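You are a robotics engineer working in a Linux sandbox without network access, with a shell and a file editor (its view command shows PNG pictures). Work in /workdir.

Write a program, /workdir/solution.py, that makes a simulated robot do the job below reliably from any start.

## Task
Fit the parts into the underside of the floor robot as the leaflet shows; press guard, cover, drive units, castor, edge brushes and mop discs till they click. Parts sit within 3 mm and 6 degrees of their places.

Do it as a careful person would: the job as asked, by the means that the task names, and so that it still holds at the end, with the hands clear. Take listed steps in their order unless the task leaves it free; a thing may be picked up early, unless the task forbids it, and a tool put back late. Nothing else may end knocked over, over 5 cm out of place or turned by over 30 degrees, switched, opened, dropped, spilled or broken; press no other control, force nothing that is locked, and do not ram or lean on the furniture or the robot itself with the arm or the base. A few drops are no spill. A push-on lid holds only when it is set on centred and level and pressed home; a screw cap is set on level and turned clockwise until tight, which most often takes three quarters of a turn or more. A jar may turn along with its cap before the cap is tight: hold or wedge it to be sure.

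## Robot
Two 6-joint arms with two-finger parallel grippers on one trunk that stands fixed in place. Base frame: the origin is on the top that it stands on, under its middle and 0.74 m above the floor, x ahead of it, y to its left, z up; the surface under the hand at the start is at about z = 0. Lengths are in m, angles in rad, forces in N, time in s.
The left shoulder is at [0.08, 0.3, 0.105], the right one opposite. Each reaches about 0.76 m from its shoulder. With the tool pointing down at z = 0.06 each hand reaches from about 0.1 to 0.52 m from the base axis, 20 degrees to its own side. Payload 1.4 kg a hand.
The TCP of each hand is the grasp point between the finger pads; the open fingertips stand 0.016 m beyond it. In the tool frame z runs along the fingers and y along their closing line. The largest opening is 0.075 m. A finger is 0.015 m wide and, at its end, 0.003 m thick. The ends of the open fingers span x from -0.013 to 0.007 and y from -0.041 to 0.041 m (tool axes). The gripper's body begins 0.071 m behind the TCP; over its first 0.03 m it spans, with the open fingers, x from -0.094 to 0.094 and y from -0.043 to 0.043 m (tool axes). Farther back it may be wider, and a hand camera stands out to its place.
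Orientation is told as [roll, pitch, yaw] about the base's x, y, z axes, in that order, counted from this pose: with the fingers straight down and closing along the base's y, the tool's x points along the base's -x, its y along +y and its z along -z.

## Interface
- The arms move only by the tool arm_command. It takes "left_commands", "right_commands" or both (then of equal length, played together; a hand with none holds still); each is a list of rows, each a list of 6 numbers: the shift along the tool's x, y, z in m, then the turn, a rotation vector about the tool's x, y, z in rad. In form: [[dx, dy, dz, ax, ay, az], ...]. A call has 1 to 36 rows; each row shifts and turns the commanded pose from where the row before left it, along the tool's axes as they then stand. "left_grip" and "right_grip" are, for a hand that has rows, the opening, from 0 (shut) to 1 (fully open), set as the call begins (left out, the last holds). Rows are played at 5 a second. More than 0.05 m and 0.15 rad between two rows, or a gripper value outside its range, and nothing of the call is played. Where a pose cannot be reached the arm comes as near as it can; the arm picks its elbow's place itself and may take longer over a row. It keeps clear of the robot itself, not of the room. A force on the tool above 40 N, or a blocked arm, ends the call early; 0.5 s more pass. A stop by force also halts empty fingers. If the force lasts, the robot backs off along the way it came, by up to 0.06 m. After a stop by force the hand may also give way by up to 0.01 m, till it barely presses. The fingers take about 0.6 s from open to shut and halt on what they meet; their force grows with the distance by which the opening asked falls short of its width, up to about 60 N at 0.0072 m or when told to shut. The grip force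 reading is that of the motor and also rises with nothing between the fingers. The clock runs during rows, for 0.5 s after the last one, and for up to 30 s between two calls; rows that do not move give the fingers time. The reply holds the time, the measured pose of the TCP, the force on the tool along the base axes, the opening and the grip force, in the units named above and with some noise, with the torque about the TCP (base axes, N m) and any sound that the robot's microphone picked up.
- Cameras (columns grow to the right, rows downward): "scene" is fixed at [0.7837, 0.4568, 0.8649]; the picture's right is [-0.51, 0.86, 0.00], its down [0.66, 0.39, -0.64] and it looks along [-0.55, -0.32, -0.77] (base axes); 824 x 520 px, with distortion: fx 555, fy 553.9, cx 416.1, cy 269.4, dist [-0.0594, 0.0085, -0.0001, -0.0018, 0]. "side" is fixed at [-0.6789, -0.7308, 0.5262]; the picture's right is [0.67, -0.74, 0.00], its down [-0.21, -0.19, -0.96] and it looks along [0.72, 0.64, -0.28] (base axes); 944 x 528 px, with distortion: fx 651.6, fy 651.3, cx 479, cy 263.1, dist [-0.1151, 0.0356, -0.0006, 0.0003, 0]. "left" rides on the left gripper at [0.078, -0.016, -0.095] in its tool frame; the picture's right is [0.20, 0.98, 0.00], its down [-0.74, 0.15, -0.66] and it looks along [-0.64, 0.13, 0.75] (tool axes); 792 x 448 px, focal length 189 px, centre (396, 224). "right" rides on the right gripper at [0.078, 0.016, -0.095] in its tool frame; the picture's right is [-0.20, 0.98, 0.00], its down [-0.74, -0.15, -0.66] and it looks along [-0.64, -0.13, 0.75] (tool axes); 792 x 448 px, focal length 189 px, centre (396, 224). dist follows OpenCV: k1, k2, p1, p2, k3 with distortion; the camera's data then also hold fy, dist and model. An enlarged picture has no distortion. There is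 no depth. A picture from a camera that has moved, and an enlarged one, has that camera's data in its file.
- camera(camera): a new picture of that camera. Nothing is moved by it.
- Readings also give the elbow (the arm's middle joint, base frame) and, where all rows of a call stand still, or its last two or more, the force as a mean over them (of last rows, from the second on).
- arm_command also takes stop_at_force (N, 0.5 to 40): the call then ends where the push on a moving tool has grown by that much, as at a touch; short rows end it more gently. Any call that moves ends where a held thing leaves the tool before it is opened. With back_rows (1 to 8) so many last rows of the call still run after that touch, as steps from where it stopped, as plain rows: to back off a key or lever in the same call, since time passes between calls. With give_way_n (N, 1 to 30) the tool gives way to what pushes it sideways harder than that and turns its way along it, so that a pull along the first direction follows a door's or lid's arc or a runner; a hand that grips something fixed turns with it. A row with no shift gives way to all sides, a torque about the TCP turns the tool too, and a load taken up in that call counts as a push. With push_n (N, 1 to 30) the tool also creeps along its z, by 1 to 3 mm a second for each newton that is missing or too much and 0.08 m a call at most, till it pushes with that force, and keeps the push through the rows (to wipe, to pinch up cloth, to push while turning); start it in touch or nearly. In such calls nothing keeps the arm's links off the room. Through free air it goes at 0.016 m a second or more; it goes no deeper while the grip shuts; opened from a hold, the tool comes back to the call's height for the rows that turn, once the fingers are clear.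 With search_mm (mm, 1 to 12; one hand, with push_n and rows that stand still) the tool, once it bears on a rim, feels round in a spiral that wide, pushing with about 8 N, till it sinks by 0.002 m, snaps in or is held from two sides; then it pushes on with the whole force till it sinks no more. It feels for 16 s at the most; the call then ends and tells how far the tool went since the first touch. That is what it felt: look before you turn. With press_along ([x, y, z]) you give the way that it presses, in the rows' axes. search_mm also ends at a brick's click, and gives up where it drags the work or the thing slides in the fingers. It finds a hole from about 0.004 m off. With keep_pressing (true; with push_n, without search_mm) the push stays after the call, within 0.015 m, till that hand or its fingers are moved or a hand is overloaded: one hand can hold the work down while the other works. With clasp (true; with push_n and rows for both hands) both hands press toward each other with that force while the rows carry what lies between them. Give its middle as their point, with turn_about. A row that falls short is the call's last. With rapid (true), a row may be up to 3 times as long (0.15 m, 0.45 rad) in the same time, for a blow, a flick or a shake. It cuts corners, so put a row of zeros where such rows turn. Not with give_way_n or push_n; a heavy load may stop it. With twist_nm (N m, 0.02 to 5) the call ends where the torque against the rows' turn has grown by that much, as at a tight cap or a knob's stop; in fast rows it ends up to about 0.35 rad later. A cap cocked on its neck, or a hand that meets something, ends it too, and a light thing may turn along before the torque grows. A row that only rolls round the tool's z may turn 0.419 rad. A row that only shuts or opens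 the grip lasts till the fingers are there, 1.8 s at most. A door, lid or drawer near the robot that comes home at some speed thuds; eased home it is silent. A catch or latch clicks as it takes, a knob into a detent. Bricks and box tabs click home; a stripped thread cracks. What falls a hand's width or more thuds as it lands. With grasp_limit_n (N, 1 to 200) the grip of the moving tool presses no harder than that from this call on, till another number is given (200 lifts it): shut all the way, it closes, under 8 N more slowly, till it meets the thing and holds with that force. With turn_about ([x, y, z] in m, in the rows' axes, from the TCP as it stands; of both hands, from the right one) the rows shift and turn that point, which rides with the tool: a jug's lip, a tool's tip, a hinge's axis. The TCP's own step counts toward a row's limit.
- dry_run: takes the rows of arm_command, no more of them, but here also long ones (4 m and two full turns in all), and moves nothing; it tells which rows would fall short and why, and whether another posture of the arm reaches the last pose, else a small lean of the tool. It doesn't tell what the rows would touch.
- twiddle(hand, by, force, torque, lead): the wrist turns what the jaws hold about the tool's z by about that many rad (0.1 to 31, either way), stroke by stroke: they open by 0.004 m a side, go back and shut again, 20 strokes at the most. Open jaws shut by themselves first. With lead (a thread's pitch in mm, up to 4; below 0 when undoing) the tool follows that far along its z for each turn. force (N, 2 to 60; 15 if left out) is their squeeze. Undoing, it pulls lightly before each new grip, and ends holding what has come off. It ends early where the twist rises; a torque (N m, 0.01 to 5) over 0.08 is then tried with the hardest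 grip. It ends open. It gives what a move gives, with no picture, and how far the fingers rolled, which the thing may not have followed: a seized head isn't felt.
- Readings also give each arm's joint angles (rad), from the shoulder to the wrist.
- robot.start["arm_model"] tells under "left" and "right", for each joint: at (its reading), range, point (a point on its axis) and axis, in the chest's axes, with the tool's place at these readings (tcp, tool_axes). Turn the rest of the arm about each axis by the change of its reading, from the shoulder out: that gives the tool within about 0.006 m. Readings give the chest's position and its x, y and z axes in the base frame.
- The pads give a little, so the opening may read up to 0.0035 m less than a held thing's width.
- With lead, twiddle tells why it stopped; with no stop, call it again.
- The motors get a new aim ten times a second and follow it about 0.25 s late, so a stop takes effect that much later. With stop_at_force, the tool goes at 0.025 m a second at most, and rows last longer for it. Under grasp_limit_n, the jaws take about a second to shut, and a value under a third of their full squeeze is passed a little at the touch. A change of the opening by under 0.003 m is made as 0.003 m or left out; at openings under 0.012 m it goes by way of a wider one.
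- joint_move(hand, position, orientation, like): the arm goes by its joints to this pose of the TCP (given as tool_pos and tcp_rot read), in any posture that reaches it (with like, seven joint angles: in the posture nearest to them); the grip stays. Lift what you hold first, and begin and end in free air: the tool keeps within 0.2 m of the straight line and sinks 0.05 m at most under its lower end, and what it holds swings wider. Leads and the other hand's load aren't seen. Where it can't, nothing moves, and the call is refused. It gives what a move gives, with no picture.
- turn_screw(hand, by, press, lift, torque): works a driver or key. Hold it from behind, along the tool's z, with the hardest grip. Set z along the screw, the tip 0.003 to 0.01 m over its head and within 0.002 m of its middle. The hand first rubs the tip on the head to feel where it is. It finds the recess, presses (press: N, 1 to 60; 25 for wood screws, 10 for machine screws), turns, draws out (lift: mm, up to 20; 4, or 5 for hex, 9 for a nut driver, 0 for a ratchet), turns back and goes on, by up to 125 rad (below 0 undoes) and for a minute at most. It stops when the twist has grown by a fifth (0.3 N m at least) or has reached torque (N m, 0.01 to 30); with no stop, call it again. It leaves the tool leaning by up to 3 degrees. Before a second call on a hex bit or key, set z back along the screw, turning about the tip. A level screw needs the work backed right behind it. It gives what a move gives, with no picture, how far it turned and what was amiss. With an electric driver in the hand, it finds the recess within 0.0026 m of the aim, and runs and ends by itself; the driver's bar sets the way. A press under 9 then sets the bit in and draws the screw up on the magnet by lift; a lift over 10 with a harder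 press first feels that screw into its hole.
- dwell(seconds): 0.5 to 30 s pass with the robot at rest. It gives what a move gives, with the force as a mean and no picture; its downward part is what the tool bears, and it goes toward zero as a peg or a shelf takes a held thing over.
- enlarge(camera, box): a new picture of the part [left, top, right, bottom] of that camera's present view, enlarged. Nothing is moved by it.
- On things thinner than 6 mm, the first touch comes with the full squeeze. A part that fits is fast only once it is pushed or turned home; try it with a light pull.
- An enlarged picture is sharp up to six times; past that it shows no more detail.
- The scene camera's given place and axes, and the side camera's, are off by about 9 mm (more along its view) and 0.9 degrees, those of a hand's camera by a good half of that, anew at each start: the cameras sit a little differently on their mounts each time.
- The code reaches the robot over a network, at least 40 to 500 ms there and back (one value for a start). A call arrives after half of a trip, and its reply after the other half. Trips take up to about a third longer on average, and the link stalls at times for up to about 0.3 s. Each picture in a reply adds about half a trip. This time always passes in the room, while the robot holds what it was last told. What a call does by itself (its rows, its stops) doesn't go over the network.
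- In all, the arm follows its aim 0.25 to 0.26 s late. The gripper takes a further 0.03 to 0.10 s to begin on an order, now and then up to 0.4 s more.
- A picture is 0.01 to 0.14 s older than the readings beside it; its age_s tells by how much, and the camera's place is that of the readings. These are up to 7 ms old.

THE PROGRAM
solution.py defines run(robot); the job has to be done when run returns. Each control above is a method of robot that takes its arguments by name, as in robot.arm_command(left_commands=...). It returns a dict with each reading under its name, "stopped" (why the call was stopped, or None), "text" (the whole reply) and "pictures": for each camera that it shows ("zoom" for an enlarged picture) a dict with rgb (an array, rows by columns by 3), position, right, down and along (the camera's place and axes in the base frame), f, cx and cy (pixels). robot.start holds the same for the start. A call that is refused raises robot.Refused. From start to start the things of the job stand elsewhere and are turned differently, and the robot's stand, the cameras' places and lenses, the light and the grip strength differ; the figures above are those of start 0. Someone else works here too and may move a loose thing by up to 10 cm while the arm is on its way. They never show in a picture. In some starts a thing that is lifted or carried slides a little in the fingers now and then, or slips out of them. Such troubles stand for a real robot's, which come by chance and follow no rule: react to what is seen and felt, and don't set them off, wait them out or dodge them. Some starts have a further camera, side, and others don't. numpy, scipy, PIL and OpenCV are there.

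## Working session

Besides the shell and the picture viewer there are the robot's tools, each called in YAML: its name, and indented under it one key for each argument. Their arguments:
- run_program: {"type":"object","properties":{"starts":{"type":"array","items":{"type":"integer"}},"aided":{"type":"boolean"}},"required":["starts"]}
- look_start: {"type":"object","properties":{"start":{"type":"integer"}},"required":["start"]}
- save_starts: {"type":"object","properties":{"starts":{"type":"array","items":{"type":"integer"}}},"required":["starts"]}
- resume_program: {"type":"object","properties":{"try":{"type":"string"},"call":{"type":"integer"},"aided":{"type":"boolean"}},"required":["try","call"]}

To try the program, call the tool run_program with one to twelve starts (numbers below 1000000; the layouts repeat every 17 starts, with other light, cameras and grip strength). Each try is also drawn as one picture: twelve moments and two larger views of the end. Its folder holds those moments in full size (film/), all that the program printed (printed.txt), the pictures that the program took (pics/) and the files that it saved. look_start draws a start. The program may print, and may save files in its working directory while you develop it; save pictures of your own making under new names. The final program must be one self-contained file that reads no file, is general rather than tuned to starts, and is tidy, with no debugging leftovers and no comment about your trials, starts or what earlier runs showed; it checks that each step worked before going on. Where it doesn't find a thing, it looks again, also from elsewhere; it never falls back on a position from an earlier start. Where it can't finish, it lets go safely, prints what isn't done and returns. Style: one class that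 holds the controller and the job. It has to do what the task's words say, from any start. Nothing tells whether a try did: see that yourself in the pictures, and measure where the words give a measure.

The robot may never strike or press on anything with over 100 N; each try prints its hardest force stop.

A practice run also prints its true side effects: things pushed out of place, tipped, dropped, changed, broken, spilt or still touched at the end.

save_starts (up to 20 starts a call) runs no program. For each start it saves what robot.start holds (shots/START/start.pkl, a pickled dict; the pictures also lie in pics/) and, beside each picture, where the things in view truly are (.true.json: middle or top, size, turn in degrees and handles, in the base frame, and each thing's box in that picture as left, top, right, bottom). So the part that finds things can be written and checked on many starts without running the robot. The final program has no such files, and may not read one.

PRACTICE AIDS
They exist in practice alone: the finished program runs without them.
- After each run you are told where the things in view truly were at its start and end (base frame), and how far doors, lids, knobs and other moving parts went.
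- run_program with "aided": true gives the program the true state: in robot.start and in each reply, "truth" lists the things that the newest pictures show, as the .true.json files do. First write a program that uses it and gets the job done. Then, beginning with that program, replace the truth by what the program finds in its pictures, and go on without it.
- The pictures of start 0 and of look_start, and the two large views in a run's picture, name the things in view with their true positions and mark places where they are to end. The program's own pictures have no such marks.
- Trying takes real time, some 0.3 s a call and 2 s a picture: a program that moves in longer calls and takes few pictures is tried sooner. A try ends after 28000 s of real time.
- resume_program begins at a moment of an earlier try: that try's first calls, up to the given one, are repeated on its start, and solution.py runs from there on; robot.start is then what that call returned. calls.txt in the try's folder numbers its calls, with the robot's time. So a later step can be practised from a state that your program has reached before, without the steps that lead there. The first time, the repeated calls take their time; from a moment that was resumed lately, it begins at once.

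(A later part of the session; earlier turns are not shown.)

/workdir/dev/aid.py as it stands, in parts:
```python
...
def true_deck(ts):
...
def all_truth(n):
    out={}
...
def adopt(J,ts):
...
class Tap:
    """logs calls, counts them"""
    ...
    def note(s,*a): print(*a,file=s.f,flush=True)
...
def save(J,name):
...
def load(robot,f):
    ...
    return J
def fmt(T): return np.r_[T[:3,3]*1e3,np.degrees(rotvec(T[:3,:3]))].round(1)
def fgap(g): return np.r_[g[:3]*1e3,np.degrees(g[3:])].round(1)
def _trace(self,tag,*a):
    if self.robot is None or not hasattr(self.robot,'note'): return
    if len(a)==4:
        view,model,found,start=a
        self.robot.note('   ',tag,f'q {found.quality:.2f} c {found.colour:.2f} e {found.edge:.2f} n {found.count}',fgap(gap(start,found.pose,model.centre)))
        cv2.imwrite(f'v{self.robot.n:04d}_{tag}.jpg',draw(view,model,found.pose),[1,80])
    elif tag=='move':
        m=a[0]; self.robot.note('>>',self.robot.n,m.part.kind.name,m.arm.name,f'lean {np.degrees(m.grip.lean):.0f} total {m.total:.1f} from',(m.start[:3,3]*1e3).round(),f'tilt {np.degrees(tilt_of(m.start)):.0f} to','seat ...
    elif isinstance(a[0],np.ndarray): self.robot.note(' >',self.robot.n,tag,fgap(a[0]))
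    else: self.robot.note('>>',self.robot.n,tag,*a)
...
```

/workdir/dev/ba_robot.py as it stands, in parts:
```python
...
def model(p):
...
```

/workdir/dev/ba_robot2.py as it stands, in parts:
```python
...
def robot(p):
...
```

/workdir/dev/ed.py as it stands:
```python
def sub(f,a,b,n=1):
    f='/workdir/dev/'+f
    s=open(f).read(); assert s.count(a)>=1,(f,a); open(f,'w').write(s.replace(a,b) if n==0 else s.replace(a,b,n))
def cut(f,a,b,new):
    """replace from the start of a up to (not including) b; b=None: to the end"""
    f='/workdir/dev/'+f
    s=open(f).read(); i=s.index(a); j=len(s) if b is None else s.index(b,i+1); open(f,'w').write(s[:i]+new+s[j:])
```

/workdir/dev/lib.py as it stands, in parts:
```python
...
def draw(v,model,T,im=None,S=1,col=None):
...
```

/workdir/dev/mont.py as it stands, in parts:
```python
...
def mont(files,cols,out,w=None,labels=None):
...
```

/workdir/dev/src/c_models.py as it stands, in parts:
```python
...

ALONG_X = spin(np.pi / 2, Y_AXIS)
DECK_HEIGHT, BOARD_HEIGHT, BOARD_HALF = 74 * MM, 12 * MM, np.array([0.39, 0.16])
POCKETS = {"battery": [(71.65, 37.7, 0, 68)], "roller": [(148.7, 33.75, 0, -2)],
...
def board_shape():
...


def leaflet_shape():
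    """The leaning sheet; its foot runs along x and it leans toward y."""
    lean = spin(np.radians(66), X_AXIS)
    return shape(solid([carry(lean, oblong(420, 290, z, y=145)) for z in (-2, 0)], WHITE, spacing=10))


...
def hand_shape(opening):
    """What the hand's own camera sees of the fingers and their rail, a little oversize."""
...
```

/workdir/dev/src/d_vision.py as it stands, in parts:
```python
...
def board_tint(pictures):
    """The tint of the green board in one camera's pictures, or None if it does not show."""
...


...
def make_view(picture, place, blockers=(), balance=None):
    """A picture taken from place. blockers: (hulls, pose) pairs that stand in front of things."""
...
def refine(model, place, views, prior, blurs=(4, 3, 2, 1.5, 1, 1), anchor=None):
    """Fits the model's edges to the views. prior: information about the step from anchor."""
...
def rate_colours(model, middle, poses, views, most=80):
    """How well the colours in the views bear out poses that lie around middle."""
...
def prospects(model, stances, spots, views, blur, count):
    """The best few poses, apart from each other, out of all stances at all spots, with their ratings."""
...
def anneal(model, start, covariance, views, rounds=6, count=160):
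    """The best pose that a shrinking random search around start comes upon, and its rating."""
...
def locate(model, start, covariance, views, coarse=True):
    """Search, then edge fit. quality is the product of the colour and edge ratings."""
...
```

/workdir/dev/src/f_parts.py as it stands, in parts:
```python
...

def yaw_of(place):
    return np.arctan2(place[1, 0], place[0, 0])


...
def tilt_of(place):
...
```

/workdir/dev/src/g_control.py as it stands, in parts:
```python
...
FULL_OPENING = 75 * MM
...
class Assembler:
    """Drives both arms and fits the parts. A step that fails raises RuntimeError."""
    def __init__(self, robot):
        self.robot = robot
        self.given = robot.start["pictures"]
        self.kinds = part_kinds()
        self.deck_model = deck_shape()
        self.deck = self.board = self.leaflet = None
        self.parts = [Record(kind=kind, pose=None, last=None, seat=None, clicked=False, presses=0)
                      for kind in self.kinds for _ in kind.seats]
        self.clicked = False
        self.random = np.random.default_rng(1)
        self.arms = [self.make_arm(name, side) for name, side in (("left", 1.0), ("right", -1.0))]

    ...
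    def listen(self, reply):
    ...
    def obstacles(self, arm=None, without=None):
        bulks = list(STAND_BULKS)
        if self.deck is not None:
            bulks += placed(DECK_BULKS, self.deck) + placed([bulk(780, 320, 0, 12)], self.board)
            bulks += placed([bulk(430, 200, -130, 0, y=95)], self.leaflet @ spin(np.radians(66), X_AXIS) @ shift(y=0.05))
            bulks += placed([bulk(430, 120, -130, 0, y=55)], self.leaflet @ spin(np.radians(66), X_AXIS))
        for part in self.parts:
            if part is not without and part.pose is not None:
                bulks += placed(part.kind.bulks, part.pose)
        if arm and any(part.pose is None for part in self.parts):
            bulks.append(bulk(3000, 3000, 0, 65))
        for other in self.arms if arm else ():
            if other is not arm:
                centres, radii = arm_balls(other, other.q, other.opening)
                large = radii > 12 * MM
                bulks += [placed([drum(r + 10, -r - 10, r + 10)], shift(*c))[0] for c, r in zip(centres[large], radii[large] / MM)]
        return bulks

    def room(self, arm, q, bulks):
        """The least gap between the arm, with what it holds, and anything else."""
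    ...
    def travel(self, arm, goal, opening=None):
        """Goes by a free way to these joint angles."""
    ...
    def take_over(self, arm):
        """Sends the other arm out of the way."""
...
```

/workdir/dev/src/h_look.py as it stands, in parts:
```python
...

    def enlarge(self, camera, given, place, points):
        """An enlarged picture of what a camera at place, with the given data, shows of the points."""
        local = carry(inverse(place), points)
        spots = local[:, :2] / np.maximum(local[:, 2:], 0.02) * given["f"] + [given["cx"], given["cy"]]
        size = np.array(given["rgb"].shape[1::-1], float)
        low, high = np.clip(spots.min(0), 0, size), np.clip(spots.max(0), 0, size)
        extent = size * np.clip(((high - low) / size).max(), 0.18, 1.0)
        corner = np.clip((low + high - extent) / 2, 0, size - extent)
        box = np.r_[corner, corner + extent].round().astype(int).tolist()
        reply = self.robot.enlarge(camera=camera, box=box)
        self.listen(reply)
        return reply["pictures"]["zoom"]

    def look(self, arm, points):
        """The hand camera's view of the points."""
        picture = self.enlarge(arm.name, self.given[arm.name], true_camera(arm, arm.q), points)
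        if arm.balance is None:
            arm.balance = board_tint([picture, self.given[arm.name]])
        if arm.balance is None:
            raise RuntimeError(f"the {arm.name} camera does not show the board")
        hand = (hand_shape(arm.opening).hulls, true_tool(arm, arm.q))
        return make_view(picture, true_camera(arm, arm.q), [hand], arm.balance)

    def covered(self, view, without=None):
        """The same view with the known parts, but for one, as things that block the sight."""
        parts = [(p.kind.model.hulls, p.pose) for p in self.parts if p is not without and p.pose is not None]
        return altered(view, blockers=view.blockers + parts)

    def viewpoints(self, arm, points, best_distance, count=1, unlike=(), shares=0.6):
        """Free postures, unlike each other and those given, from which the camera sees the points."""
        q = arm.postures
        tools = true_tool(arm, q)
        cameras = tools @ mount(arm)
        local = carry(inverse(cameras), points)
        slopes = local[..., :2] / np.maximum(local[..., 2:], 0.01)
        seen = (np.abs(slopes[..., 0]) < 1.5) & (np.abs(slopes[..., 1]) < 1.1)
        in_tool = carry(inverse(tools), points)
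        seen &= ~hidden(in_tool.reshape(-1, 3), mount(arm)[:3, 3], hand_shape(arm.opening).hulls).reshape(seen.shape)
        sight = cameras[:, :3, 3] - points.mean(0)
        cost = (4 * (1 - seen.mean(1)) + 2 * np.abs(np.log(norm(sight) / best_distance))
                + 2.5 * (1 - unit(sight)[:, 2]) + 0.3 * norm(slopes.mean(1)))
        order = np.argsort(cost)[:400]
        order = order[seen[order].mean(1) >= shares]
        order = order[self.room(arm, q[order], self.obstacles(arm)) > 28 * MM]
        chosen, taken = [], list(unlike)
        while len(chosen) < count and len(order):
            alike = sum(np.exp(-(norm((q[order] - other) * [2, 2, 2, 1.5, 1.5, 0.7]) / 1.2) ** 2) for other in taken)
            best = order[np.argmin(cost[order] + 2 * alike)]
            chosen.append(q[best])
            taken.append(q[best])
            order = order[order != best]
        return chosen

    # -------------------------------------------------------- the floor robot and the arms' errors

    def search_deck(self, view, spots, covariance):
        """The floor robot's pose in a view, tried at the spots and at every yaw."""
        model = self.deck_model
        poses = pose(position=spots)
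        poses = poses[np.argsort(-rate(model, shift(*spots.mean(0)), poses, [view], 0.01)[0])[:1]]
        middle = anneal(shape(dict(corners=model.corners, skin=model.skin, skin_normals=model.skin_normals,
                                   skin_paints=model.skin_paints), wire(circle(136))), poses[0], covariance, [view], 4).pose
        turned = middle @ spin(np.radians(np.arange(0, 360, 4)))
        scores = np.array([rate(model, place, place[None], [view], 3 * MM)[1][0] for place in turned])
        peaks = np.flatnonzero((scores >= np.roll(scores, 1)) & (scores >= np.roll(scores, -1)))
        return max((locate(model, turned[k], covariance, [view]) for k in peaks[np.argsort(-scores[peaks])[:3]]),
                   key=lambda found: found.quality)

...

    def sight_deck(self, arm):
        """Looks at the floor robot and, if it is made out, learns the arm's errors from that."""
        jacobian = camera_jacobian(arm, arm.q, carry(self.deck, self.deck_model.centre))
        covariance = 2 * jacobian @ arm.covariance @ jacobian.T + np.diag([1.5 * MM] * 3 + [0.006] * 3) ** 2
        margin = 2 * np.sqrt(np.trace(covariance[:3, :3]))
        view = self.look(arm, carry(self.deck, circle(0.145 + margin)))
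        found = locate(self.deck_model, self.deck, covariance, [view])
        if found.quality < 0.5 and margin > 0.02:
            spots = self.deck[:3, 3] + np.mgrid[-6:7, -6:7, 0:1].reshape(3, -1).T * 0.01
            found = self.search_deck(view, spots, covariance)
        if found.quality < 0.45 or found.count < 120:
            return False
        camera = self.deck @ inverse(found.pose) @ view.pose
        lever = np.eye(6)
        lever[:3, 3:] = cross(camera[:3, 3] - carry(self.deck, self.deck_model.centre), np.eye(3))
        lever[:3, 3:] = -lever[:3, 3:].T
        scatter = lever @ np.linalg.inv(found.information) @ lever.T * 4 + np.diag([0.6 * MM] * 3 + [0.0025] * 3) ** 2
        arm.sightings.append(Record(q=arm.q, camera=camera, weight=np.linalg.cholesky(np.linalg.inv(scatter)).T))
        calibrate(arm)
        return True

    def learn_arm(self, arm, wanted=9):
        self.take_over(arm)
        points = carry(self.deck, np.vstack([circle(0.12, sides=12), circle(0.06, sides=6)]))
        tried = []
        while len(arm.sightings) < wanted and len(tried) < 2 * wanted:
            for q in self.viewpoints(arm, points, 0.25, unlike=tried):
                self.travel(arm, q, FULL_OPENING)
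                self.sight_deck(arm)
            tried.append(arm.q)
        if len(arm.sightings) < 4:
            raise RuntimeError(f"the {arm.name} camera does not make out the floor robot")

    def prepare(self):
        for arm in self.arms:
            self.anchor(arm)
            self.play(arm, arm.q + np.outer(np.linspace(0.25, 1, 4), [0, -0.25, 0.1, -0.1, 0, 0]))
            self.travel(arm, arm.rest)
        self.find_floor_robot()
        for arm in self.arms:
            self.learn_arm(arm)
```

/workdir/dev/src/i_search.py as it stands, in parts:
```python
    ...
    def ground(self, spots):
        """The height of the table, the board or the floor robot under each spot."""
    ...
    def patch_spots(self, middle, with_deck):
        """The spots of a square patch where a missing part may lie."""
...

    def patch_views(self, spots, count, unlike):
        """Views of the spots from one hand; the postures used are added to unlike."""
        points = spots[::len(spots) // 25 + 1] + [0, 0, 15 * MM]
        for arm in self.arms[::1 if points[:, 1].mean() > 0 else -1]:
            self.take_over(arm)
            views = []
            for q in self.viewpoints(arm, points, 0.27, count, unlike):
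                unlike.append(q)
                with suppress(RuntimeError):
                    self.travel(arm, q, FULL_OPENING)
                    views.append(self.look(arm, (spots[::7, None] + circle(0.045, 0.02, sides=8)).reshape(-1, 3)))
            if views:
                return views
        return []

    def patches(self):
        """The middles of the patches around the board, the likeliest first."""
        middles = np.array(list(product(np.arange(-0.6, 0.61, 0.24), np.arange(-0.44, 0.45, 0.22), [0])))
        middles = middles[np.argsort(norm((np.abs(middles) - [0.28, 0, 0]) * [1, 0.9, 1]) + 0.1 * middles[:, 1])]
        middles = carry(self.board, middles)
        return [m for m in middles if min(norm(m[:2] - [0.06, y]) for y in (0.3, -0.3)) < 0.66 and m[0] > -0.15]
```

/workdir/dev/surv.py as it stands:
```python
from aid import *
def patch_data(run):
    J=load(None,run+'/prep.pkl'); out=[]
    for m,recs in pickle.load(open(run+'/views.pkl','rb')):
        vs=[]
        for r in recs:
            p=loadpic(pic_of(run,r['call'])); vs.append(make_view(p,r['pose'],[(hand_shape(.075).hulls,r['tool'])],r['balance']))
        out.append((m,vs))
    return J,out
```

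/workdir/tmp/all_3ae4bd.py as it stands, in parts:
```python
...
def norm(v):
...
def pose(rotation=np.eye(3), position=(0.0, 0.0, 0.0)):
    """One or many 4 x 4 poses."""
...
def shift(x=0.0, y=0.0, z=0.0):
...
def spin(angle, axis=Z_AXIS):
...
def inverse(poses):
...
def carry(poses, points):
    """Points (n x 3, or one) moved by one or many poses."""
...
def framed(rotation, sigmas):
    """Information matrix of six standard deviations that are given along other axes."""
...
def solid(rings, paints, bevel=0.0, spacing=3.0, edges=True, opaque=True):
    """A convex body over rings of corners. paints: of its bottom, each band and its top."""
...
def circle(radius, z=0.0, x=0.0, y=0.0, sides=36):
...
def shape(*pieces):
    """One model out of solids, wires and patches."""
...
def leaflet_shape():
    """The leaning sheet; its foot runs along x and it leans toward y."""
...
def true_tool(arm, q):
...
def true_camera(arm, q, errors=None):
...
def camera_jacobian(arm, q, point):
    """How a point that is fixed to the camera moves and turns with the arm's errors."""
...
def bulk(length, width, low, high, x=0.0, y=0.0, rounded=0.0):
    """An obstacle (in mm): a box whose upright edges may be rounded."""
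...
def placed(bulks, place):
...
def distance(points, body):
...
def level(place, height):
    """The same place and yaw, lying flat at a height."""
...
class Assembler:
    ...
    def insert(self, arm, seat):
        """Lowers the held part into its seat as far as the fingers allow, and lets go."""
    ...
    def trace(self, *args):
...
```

View /workdir/tmp/m1.png

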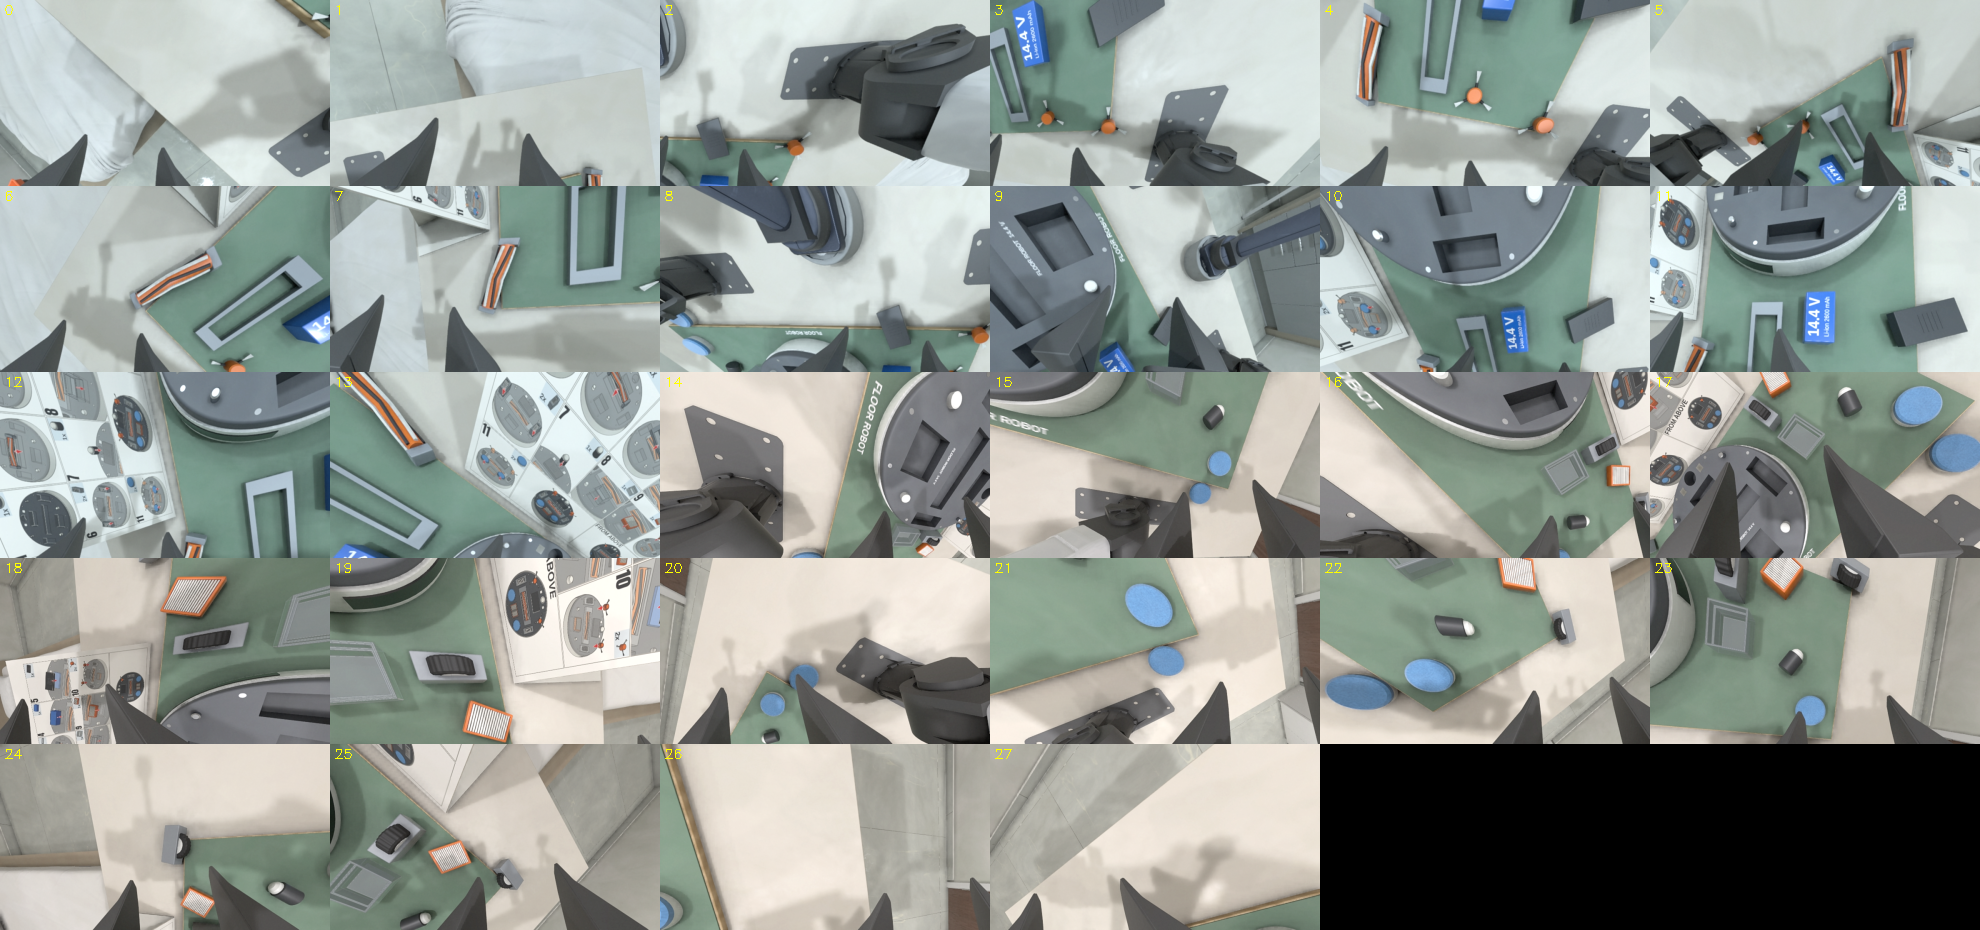

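```bash
cd /workdir/dev; python - <<'E'
from ed import *
sub('src/f_parts.py','def yaw_of(place):','''def resting(kind, side, yaws):
    """The part on one of its sides at several yaws, with its middle over the origin and its foot at height 0."""
    return spin(yaws) @ shift(*-carry(side, kind.model.centre)[:2], -carry(side, kind.model.corners)[:, 2].min()) @ side


def overlap(kind, place, other_kind, other_place):
    inner = carry(place, kind.model.centre + np.multiply.outer([0.0, 0.3, 0.6], kind.corners - kind.model.centre).reshape(-1, 3))
    return any(distance(inner, body).min() < 0 for body in placed(other_kind.bulks[:1], other_place))


def yaw_of(place):''')
sub('src/i_search.py','    def patches(self):','''    def recognise(self, kind, spots, views):
        """Fits of a kind of part to the likeliest places among the spots."""
        finds = []
        for side in [np.eye(4)] + ([] if kind.lying is None else [kind.lying]):
            turns = kind.turns if side[2, 2] > 0.5 else 1
            stances = resting(kind, side, np.arange(0, 2 * np.pi / turns - 0.1, np.pi / 18 if turns < 3 else 1))
            for start, score in prospects(kind.model, stances, spots, views, 4 * MM, 2 + len(kind.seats)):
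                if score < 0.08:
                    break
                uneven = np.ptp(self.ground(carry(start, kind.corners * 1.2))) > 0
                tilt, height = (0.16, 6 * MM) if uneven else (0.03, 2 * MM)
                covariance = np.diag([5 * MM, 5 * MM, height, tilt, tilt, 0.12]) ** 2
                guess = anneal(kind.model, start, covariance, views).pose
                guess = refine(kind.model, guess, views, np.linalg.inv(covariance), (6, 4, 3), start).pose
                each = [locate(kind.model, guess, np.diag([1.5 * MM] * 3 + [0.025] * 3) ** 2, [view], False) for view in views]
                finds.append(Record(kind=kind, pose=guess, score=score, each=each, quality=np.mean([found.quality for found in each])))
        return finds

    def patches(self):''')
E
cat > t2.py <<'E'
from surv import *
import sys
for run in sys.argv[1:]:
    n=int(run.split('start')[1]); J,D=patch_data(run); P=J.parts; B=J.board; adopt(J,all_truth(n)); TP=J.parts; J.parts=P; J.board=B
    t0=time.time(); F=[]
    for i,(m,vs) in enumerate(D):
        vs=vs[:2]
        for v in vs: v.blockers.append((J.deck_model.hulls,J.deck))
        s=J.patch_spots(m,False)
        for k in J.kinds:
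            for f in J.recognise(k,s,vs): f.patch=i; F.append(f)
        for v in vs: v.cache.clear()
    pickle.dump((F,TP),open(f'/workdir/tmp/finds{n}.pkl','wb'))
    print(n,'time',round(time.time()-t0),len(F))
    for k in J.kinds:
        out=[]; fs=[f for f in F if f.kind is k]
        for p in TP:
            if p.kind.name==k.name:
                g=[f for f in fs if norm(gap(f.pose,p.pose,k.model.centre)[:3])<.012]; fs=[f for f in fs if norm(gap(f.pose,p.pose,k.model.centre)[:3])>.03]
                if g:
                    f=max(g,key=lambda f:f.quality); out.append(f'q{f.quality:.2f} s{f.score:.2f} c{np.mean([e.colour for e in f.each]):.2f} {fgap(gap(p.pose,f.pose,k.model.centre))[:3]} t{np.degrees(tilt_of(f.pose)):.0f}/{p.tilt}')
                else: out.append('MISS')
        f=max(fs,key=lambda f:f.quality,default=None)
        print(f'{k.name:14}',' | '.join(out),'|| false',len(fs),f and f'{f.quality:.2f} s{f.score:.2f} '+','.join(p.kind.name for p in TP if norm(p.pose[:2,3]-f.pose[:2,3])<.05))
E
python t2.py /workdir/runs/021_start103 & python t2.py /workdir/runs/021_start106 > /workdir/tmp/o2; wait; cat /workdir/tmp/o2
```

```text
103 time 136 397
brush roller   q0.43 s0.17 c0.44 [-1.8 -0.1 -1.3] t3/9 || false 39 0.26 s0.24 drive unit
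roller guard   q0.75 s0.52 c0.67 [-5.9  1.4 -2.5] t1/0 || false 39 0.43 s0.37 roller guard
battery        q0.56 s0.14 c0.40 [-6.6  2.1 -1.3] t1/0 || false 0 None
battery cover  q0.72 s0.42 c0.77 [-3.2 -2.1  2.6] t13/14 || false 38 0.47 s0.40 dust box
drive unit     q0.75 s0.50 c0.71 [-2.1  0.7 -4.2] t4/0 | q0.78 s0.60 c0.72 [-4.3 -1.7 -1.6] t67/64 || false 100 0.44 s0.25 battery cover
castor         q0.68 s0.54 c0.73 [-3.3  1.5 -0.6] t90/90 || false 80 0.46 s0.56 filter
dust box       q0.74 s0.46 c0.79 [-1.5  1.  -2.6] t3/0 || false 27 0.26 s0.21 
filter         q0.68 s0.19 c0.56 [-3.6 -0.2 -3.7] t2/0 || false 9 0.16 s0.09 brush roller
edge brush     q0.55 s0.33 c0.43 [ 1.8 -2.4 -0.4] t3/0 | q0.64 s0.60 c0.71 [-7.6 -4.7  1.1] t4/0 || false 14 0.25 s0.23 
mop disc       q0.73 s0.10 c0.72 [-4.8  4.9 -1. ] t3/0 | q0.70 s0.48 c0.66 [-4.9  5.8 -0.6] t4/0 || false 0 None
106 time 133 400
brush roller   q0.52 s0.14 c0.48 [-2.   1.1 -1.7] t1/0 || false 41 0.27 s0.23 drive unit
roller guard   q0.75 s0.58 c0.69 [-1.8  2.  -1.1] t1/0 || false 39 0.28 s0.31 
battery        q0.62 s0.45 c0.44 [-0.9  2.3 -1.6] t2/0 || false 1 0.05 s0.09 battery
battery cover  q0.69 s0.45 c0.55 [-2.9  0.2  2.7] t1/0 || false 39 0.37 s0.33 drive unit
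drive unit     q0.71 s0.40 c0.70 [-1.6 -1.2  0.5] t1/0 | q0.66 s0.44 c0.61 [-4. -0. -1.] t87/90 || false 89 0.45 s0.50 dust box
castor         q0.68 s0.44 c0.69 [-6.5 -3.1 -1.2] t90/90 || false 80 0.44 s0.48 
dust box       q0.65 s0.55 c0.69 [-2.2  0.5 -1.8] t4/0 || false 25 0.29 s0.19 
filter         q0.57 s0.37 c0.46 [-7.   1.6 -2.4] t1/0 || false 12 0.27 s0.16 brush roller
edge brush     q0.74 s0.67 c0.81 [-7.8  4.  -0.4] t3/0 | q0.51 s0.36 c0.35 [5.1 7.6 4.1] t3/0 || false 13 0.28 s0.22 
mop disc       q0.66 s0.13 c0.62 [-6.2  2.3  1.2] t1/0 | q0.75 s0.22 c0.70 [-3.   0.3  0.6] t1/0 || false 0 None
```

```bash
cd /workdir/dev; cat > t.py <<'E'
from surv import *
ims=[]
for n in (104,106,103):
    J,D=patch_data(f'/workdir/runs/021_start{n}'); ts=all_truth(n); W=J.deck@inverse(true_deck(ts)); M=leaflet_shape()
    vs=[vv[0] for m,vv in D if m[0]>.5 and abs(m[1]-J.deck[1,3])<.2]
    for v in vs: v.blockers.append((J.deck_model.hulls,J.deck))
    f=locate(M,J.leaflet,np.linalg.inv(framed(J.board[:3,:3],[.015,.006,.002,.01,.005,.02])),vs)
    print(n,f.quality,f.colour,f.edge,fgap(gap(np.eye(4),inverse(J.board)@f.pose)),[carry(inverse(J.board)@W,t['centre'])*1e3 for t in ts if 'leaflet' in t['name']])
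    ims+=[draw(v,M,f.pose) for v in vs]
mont(ims,2,'/workdir/tmp/m1.png',700)
E
python t.py
```

```text
104 0.5357428170341608 0.532980828058152 0.7338386192233715 [  6.4 174.3  -2.4  -0.8  -0.5  -0.5] [array([  6.86, 273.7 , 133.  ])]
106 0.5296901259057788 0.5683915274483817 0.7025837153580416 [ 22.1 174.9  -2.4   0.3   0.3  -0.6] [array([ 20.73, 271.72, 133.  ])]
103 0.6260879340911177 0.5864082116347094 0.8175895136104065 [ -5.6 178.2   6.2  -0.7  -0.5   1.2] []
```

View /workdir/tmp/m1.png

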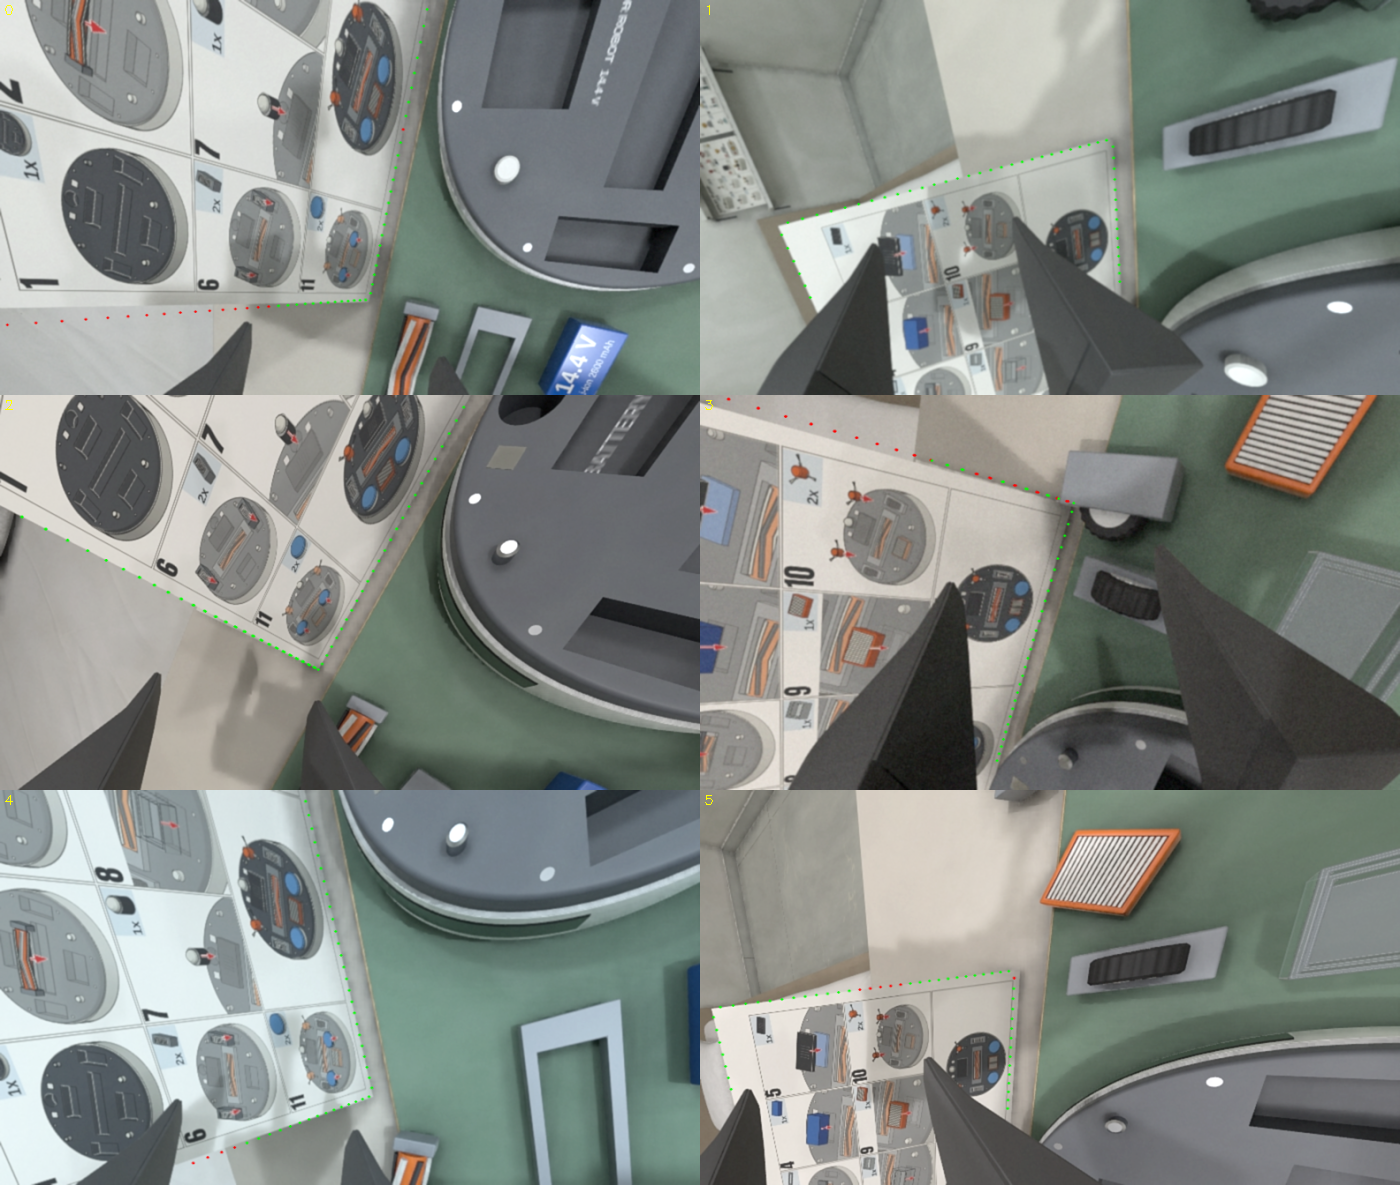

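```bash
cd /workdir/dev; python - <<'E'
from ed import *
cut('src/h_look.py','    def search_deck(','    def sight_deck(','''    def view_from_elsewhere(self, arm, points, distance, unlike):
        """A view of the points from a posture unlike those given, to which it is added."""
        self.take_over(arm)
        for q in self.viewpoints(arm, points, distance, unlike):
            unlike.append(q)
            self.travel(arm, q, FULL_OPENING)
            return self.look(arm, (points[:, None] + circle(0.045, sides=8)).reshape(-1, 3))
        raise RuntimeError(f"the {arm.name} camera cannot get a view there")

    def search_deck(self, arm, view, spots):
        """The best fit of the floor robot to a view, tried at the spots and at every yaw."""
        covariance = self.deck_doubt(arm, spots.mean(0)) + np.diag([5 * MM, 5 * MM, 0, 0, 0, 0.05]) ** 2
        starts = prospects(self.deck_model, spin(np.radians(np.arange(0, 360, 6))), spots, [view], 6 * MM, 5)
        return max([Record(quality=0.0)] + [locate(self.deck_model, start, covariance, [view]) for start, _ in starts],
                   key=lambda found: found.quality)

    def deck_doubt(self, arm, middle):
        """The covariance of where the floor robot seems to be, for what is unknown of the arm's errors."""
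        jacobian = camera_jacobian(arm, arm.q, middle)
        return 2 * jacobian @ arm.covariance @ jacobian.T + np.diag([1.5 * MM] * 3 + [0.006] * 3) ** 2

    def find_floor_robot(self):
        area = np.array(list(product(np.arange(0.15, 0.56, 0.01), np.arange(-0.42, 0.43, 0.01), [DECK_HEIGHT])))
        tried = {arm.name: [] for arm in self.arms}
        for arm in 4 * self.arms[::1 if self.deck is None or self.deck[1, 3] > 0 else -1]:
            spots = area[area[:, 1] * arm.side > -0.1]
            with suppress(RuntimeError):
                view = self.view_from_elsewhere(arm, spots[::47], 0.35, tried[arm.name])
                found = self.search_deck(arm, view, spots)
                self.trace("robot", view, self.deck_model, found, getattr(found, "pose", None))
                if found.quality > 0.45 and found.count > 120:
                    return self.move_deck(found.pose)
        raise RuntimeError("the floor robot was not found")

    def move_deck(self, place):
        """Takes note of where the floor robot is, with all that lies in it."""
        place = level(place, DECK_HEIGHT)
        for part in self.parts:
            if part.pose is not None and norm(part.pose[:2, 3] - self.deck[:2, 3]) < 0.135 and part.pose[2, 3] > 0.04:
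                part.pose = place @ inverse(self.deck) @ part.pose
        self.deck = place

    def find_board(self):
        """Finds the board under the floor robot and the leaflet behind it."""
        model, tried, views = board_shape(), [], []
        for _ in range(3):
            for arm in self.arms[::-1]:
                points = self.deck[:3, 3] + list(product((-0.16, 0, 0.18), arm.side * np.array([0.1, 0.25, 0.4]), [-0.06]))
                with suppress(RuntimeError):
                    views.append(self.view_from_elsewhere(arm, points, 0.38, tried))
                    views[-1].blockers.append((self.deck_model.hulls, self.deck))
            turned = shift(*self.deck[:2, 3]) @ spin(np.radians(np.arange(-180, 0, 3)))
            start = turned[np.argmax([rate_colours(model, place, place[None], views) for place in turned])]
            board = locate(model, start, np.diag([0.03, 0.03, 0.001, 0.003, 0.003, 0.05]) ** 2, views)
            behind = level(board.pose, 0) @ shift(y=0.174)
            doubt = np.linalg.inv(framed(behind[:3, :3], [0.02, 0.008, 0.002, 0.01, 0.005, 0.025]))
            leaflet = locate(leaflet_shape(), behind, doubt, views)
            for view in views: self.trace("board", view, model, board, start); self.trace("leaflet", view, leaflet_shape(), leaflet, behind)
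            if board.support > 0.3 and leaflet.support > 0.25:
                break
        self.board, self.leaflet = level(board.pose, 0), level(leaflet.pose, 0)

''')
cut('src/h_look.py','        jacobian = camera_jacobian(arm, arm.q, carry(self.deck, self.deck_model.centre))','        margin = 2 *','''        covariance = self.deck_doubt(arm, carry(self.deck, self.deck_model.centre))
''')
sub('src/h_look.py','''            spots = self.deck[:3, 3] + np.mgrid[-6:7, -6:7, 0:1].reshape(3, -1).T * 0.01
            found = self.search_deck(view, spots, covariance)''','''            found = self.search_deck(arm, view, self.deck[:3, 3] + np.mgrid[-8:9, -8:9, 0:1].reshape(3, -1).T * 0.01)''')
sub('src/h_look.py','''        self.find_floor_robot()
        for arm in self.arms:
            self.learn_arm(arm)
''','''        self.find_floor_robot()
        for arm in sorted(self.arms, key=lambda arm: -norm(arm.q - arm.rest)):
            self.learn_arm(arm)
        left, right = (arm.errors[6:8] for arm in self.arms)
        self.stand = shift(0.06) @ shift(*(left + right) / 2) @ spin((right[0] - left[0]) / 0.6) @ shift(-0.06)
        self.find_board()
''')
sub('src/h_look.py','def viewpoints(self, arm, points, best_distance, count=1, unlike=(), shares=0.6):','def viewpoints(self, arm, points, best_distance, unlike):')
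cut('src/h_look.py','        order = np.argsort(cost)[:400]','    # -------------------------------------------------------- the floor','''        cost += 2 * sum(np.exp(-(norm((q - other) * [2, 2, 2, 1.5, 1.5, 0.7]) / 1.2) ** 2) for other in unlike)
        order = np.argsort(cost)[:400]
        order = order[seen[order].mean(1) >= 0.6]
        return q[order[self.room(arm, q[order], self.obstacles(arm)) > 28 * MM][:1]] if len(order) else []

''')
sub('src/h_look.py','"""Free postures, unlike each other and those given, from which the camera sees the points."""','"""The best free posture, if any, unlike those given, from which the camera sees the points."""')
sub('src/h_look.py','self.viewpoints(arm, points, 0.25, unlike=tried)','self.viewpoints(arm, points, 0.25, tried)')
cut('src/h_look.py','    def enlarge(','    def covered(','''    def look(self, arm, points):
        """The hand camera's enlarged view of the points."""
        given, place = self.robot.start["pictures"][arm.name], true_camera(arm, arm.q)
        local = carry(inverse(place), points)
        spots = local[:, :2] / np.maximum(local[:, 2:], 0.02) * given["f"] + [given["cx"], given["cy"]]
        size = np.array(given["rgb"].shape[1::-1], float)
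        low, high = np.clip(spots.min(0), 0, size), np.clip(spots.max(0), 0, size)
        extent = size * np.clip(((high - low) / size).max(), 0.18, 1.0)
        corner = np.clip((low + high - extent) / 2, 0, size - extent)
        reply = self.robot.enlarge(camera=arm.name, box=np.r_[corner, corner + extent].round().astype(int).tolist())
        self.listen(reply)
        picture = reply["pictures"]["zoom"]
        if arm.balance is None:
            arm.balance = board_tint([picture, given])
        if arm.balance is None:
            raise RuntimeError(f"the {arm.name} camera does not show the board")
        return make_view(picture, place, [(hand_shape(arm.opening).hulls, true_tool(arm, arm.q))], arm.balance)

''')
sub('src/g_control.py','''        self.given = robot.start["pictures"]
''','')
sub('src/g_control.py','''        self.deck = self.board = self.leaflet = None
''','''        self.deck = self.board = self.leaflet = None
        self.stand = np.eye(4)
''')
cut('src/g_control.py','        bulks = list(STAND_BULKS)','        for part in self.parts:','''        bulks = placed(STAND_BULKS, self.stand)
        if self.deck is not None:
            bulks += placed(DECK_BULKS, self.deck)
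        if self.board is None:
            bulks.append(bulk(1000, 3000, 0, 400, x=1020))
        else:
            bulks += placed([bulk(780, 320, 0, 12)], self.board)
            bulks += placed([bulk(424, 292, -130, 0, y=145)], self.leaflet @ LEANING)
''')
sub('src/g_control.py','bulks.append(bulk(3000, 3000, 0, 65))','bulks.append(bulk(3000, 3000, 0, 90 if self.deck is None else 65))')
sub('src/c_models.py','''    lean = spin(np.radians(66), X_AXIS)
    return shape(solid([carry(lean, ''','''    return shape(solid([carry(LEANING, ''')
sub('src/c_models.py','ALONG_X = spin(np.pi / 2, Y_AXIS)\n','ALONG_X, LEANING = spin(np.pi / 2, Y_AXIS), spin(np.radians(66), X_AXIS)\n')
cut('src/i_search.py','    def patch_views(','    def recognise(','''    def patch_views(self, spots, tried):
        """Two views of the spots, if possible by the hand on their side."""
        views = []
        for arm in self.arms[::1 if spots[:, 1].mean() > 0 else -1]:
            for _ in range(2 - len(views)):
                with suppress(RuntimeError):
                    view = self.view_from_elsewhere(arm, spots[::len(spots) // 40 + 1] + [0, 0, 0.02], 0.27, tried)
                    views.append(self.covered(view))
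                    views[-1].blockers.append((self.deck_model.hulls, self.deck))
        return views

''')
sub('aid.py','''    if len(a)==4:
        view,model,found,start=a
''','''    if len(a)==4 and hasattr(a[0],'image'):
        view,model,found,start=a
        if start is None: return self.robot.note('   ',tag,'nothing')
''')
sub('aid.py',"e {found.edge:.2f} n","e {found.edge:.2f} s {found.support:.2f} n")
sub('aid.py',"cv2.imwrite(f'v{self.robot.n:04d}_{tag}.jpg'","cv2.imwrite(f'v{self.robot.n:04d}_{tag}{\"b\"*len(glob.glob(f\"v{self.robot.n:04d}_{tag}*\"))}.jpg'")
E
cd ..; cat > solution.py <<'E'
import sys; sys.path.insert(0,'/workdir/dev')
from aid import *
def run(robot):
    t0=time.time(); J=Assembler(Tap(robot)); J.prepare(); save(J,'prep'); t1=time.time()
    data=[]
    def slim(v): return dict(pose=v.pose,f=v.f,middle=v.middle,balance=v.balance,tool=v.blockers[0][1],call=J.robot.n)
    look=J.look; rec=[]
    def look2(arm,points):
        v=look(arm,points); rec.append(slim(v)); return v
    J.look=look2
    P=J.patches()[:12]
    for m in sorted(P,key=lambda m:-m[1]):
        s=J.patch_spots(m,False); rec.clear(); J.patch_views(s,[]); data.append((m,list(rec)))
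    pickle.dump(data,open('views.pkl','wb'))
    print('prep',round(t1-t0),'views',round(time.time()-t1),[len(d[1]) for d in data],[len(a.sightings) for a in J.arms])
E
```

```text
(no output)
```

run_program:
  starts: [102,107]

```text
start 102: the program ran to its end; ended at 530 s after 147 calls; force stops 0; side effects: none; picture: runs/022_start102/film.png
truly, at the start (base frame, m): floor robot middle [0.343, 0.17, 0.049], turned -90.0 degrees; brush roller middle [0.455, 0.416, 0.028], turned 101.0 degrees; battery pack middle [0.292, 0.421, 0.028], turned 178.0 degrees; dust box middle [0.33, -0.04, 0.029], turned -90.0 degrees; filter cassette middle [0.485, -0.18, 0.022], turned -17.0 degrees; roller guard middle [0.375, 0.44, 0.019], turned -90.0 degrees; battery cover middle [0.195, 0.39, 0.018], turned 149.0 degrees; drive unit middle [0.435, -0.02, 0.039], turned -90.0 degrees; edge brush middle [0.287, 0.5, 0.023], turned -90.0 degrees; mop disc middle [0.144, -0.072, 0.011], turned -118.0 degrees; drive unit middle [0.427, -0.09, 0.026], turned 44.0 degrees; edge brush middle [0.207, 0.534, 0.023], turned -81.0 degrees; mop disc middle [0.256, -0.038, 0.023], turned -6.0 degrees; ball castor middle [0.382, -0.191, 0.026], turned -141.0 degrees; floor robot board middle [0.335, 0.17, 0.006], turned -90.0 degrees; floor robot leaflet middle [0.612, 0.173, 0.133], turned -91.0 degrees
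truly, at the end (base frame, m): floor robot middle [0.343, 0.17, 0.049], turned -90.0 degrees; brush roller middle [0.455, 0.416, 0.028], turned 101.0 degrees; battery pack middle [0.292, 0.421, 0.028], turned 178.0 degrees; dust box middle [0.33, -0.04, 0.029], turned -90.0 degrees; filter cassette middle [0.485, -0.18, 0.022], turned -17.0 degrees; roller guard middle [0.375, 0.44, 0.019], turned -90.0 degrees; battery cover middle [0.195, 0.39, 0.018], turned 149.0 degrees; drive unit middle [0.435, -0.02, 0.039], turned -90.0 degrees; edge brush middle [0.287, 0.5, 0.023], turned -90.0 degrees; mop disc middle [0.144, -0.072, 0.011], turned -118.0 degrees; drive unit middle [0.427, -0.09, 0.026], turned 44.0 degrees; edge brush middle [0.207, 0.534, 0.023], turned -81.0 degrees; mop disc middle [0.256, -0.038, 0.023], turned -6.0 degrees; ball castor middle [0.382, -0.191, 0.026], turned -141.0 degrees; floor robot leaflet middle [0.612, 0.173, 0.133], turned -91.0 degrees; floor robot board middle [0.335, 0.17, 0.006], turned -90.0 degrees
prep 113 views 85 [2, 2, 2, 2, 2, 2, 2, 2, 2, 2, 2, 2] [9, 9]

start 107: the program ran to its end; ended at 469 s after 142 calls; force stops 0; side effects: none; picture: runs/022_start107/film.png
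truly, at the start (base frame, m): floor robot middle [0.343, -0.23, 0.049], turned -90.0 degrees; brush roller middle [0.45, 0.04, 0.028], turned -90.0 degrees; battery pack middle [0.29, 0.014, 0.028], turned 12.0 degrees; dust box middle [0.361, -0.416, 0.029], turned 90.0 degrees; filter cassette middle [0.376, -0.502, 0.022], turned -109.0 degrees; roller guard middle [0.374, 0.078, 0.019], turned 95.0 degrees; battery cover middle [0.165, -0.007, 0.016], turned -17.0 degrees; drive unit middle [0.435, -0.42, 0.039], turned -90.0 degrees; edge brush middle [0.287, 0.1, 0.023], turned -90.0 degrees; mop disc middle [0.128, -0.479, 0.011], turned 54.0 degrees; drive unit middle [0.322, -0.625, 0.026], turned -87.0 degrees; edge brush middle [0.136, 0.093, 0.011], turned 149.0 degrees; mop disc middle [0.223, -0.474, 0.023], turned -40.0 degrees; ball castor middle [0.61, -0.57, 0.014], turned -3.0 degrees; floor robot board middle [0.335, -0.23, 0.006], turned -90.0 degrees; floor robot leaflet middle [0.605, -0.23, 0.133], turned -90.0 degrees
truly, at the end (base frame, m): floor robot middle [0.343, -0.23, 0.049], turned -90.0 degrees; brush roller middle [0.45, 0.04, 0.028], turned -90.0 degrees; battery pack middle [0.29, 0.014, 0.028], turned 12.0 degrees; dust box middle [0.361, -0.416, 0.029], turned 90.0 degrees; filter cassette middle [0.376, -0.502, 0.022], turned -109.0 degrees; roller guard middle [0.374, 0.078, 0.019], turned 95.0 degrees; battery cover middle [0.165, -0.007, 0.016], turned -17.0 degrees; drive unit middle [0.435, -0.42, 0.039], turned -90.0 degrees; edge brush middle [0.287, 0.1, 0.023], turned -90.0 degrees; mop disc middle [0.128, -0.479, 0.011], turned 54.0 degrees; drive unit middle [0.322, -0.625, 0.026], turned -87.0 degrees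; edge brush middle [0.136, 0.093, 0.011], turned 149.0 degrees; mop disc middle [0.223, -0.474, 0.023], turned -40.0 degrees; ball castor middle [0.61, -0.57, 0.014], turned -3.0 degrees
prep 119 views 64 [2, 2, 2, 2, 2, 2, 2, 2, 2, 2, 2, 2] [9, 9]
```

```bash
cd /workdir; for s in 102 107; do grep -E "^ +(robot|board|leaflet)" runs/022_start$s/log.txt; done; cat > dev/t.py <<'E'
from aid import *
import sys
for run in sys.argv[1:]:
    n=int(run.split('start')[1]); J=load(None,run+'/prep.pkl'); B,L=J.board,J.leaflet; ts=all_truth(n); W=J.deck@inverse(true_deck(ts)); adopt(J,ts)
    l=[carry(inverse(L)@W,t['centre'])*1e3 for t in ts if 'leaflet' in t['name']]
    print(n,'board',fgap(gap(B,J.board))[[0,1,5]],'leaf',l and l[0][:2].round(),'stand',fgap(gap(W,J.stand))[[0,1,5]],'W',fmt(W)[[0,1,5]],[len(a.sightings) for a in J.arms])
E
cd dev; python t.py ../runs/022*; python mont.py ../tmp/m1.png 4 480 $(ls ../runs/022*/v*robot*.jpg ../runs/022*/v*board*.jpg)
```

```text
    robot q 0.20 c 0.51 e 0.27 s 0.26 n 400 [0. 0. 0. 0. 0. 0.]
    robot q 0.22 c 0.56 e 0.29 s 0.30 n 400 [0. 0. 0. 0. 0. 0.]
    robot q 0.21 c 0.65 e 0.26 s 0.33 n 400 [0. 0. 0. 0. 0. 0.]
    robot q 0.18 c 0.50 e 0.26 s 0.29 n 400 [0. 0. 0. 0. 0. 0.]
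    robot q 0.72 c 0.68 e 0.88 s 0.85 n 400 [0. 0. 0. 0. 0. 0.]
    board q 0.60 c 0.67 e 0.74 s 0.74 n 198 [-8.5 -0.8  2.2  0.4  0.3 -0.6]
    leaflet q 0.74 c 0.67 e 0.91 s 0.85 n 101 [12.2  4.2 -0.5  0.3  0.7 -1.2]
    board q 0.60 c 0.67 e 0.74 s 0.74 n 198 [-8.5 -0.8  2.2  0.4  0.3 -0.6]
    leaflet q 0.74 c 0.67 e 0.91 s 0.85 n 101 [12.2  4.2 -0.5  0.3  0.7 -1.2]
    robot q 0.18 c 0.51 e 0.25 s 0.37 n 400 [0. 0. 0. 0. 0. 0.]
    robot q 0.22 c 0.49 e 0.31 s 0.39 n 400 [0. 0. 0. 0. 0. 0.]
    robot q 0.18 c 0.48 e 0.25 s 0.34 n 400 [0. 0. 0. 0. 0. 0.]
    robot q 0.18 c 0.60 e 0.23 s 0.29 n 400 [0. 0. 0. 0. 0. 0.]
    robot q 0.25 c 0.44 e 0.37 s 0.40 n 400 [0. 0. 0. 0. 0. 0.]
    robot q 0.71 c 0.65 e 0.88 s 0.87 n 400 [0. 0. 0. 0. 0. 0.]
    board q 0.54 c 0.52 e 0.75 s 0.73 n 233 [-10.4  -0.9  -1.2  -0.4  -0.6  -2.2]
    leaflet q 0.71 c 0.66 e 0.87 s 0.83 n 97 [ 4.9 -0.4 -1.6 -0.4  0.8  0.4]
    board q 0.54 c 0.52 e 0.75 s 0.73 n 233 [-10.4  -0.9  -1.2  -0.4  -0.6  -2.2]
    leaflet q 0.71 c 0.66 e 0.87 s 0.83 n 97 [ 4.9 -0.4 -1.6 -0.4  0.8  0.4]
102 board [0.5 0.7 0.3] leaf [-1. 93.] stand [-12.7   1.1   0.1] W [ 4.2 23.9 -0.3] [9, 9]
107 board [ 2.3  1.  -0.3] leaf [-1. 95.] stand [ 1.1 -4.2  0.5] W [-4.5 -0.   0.5] [9, 9]
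```

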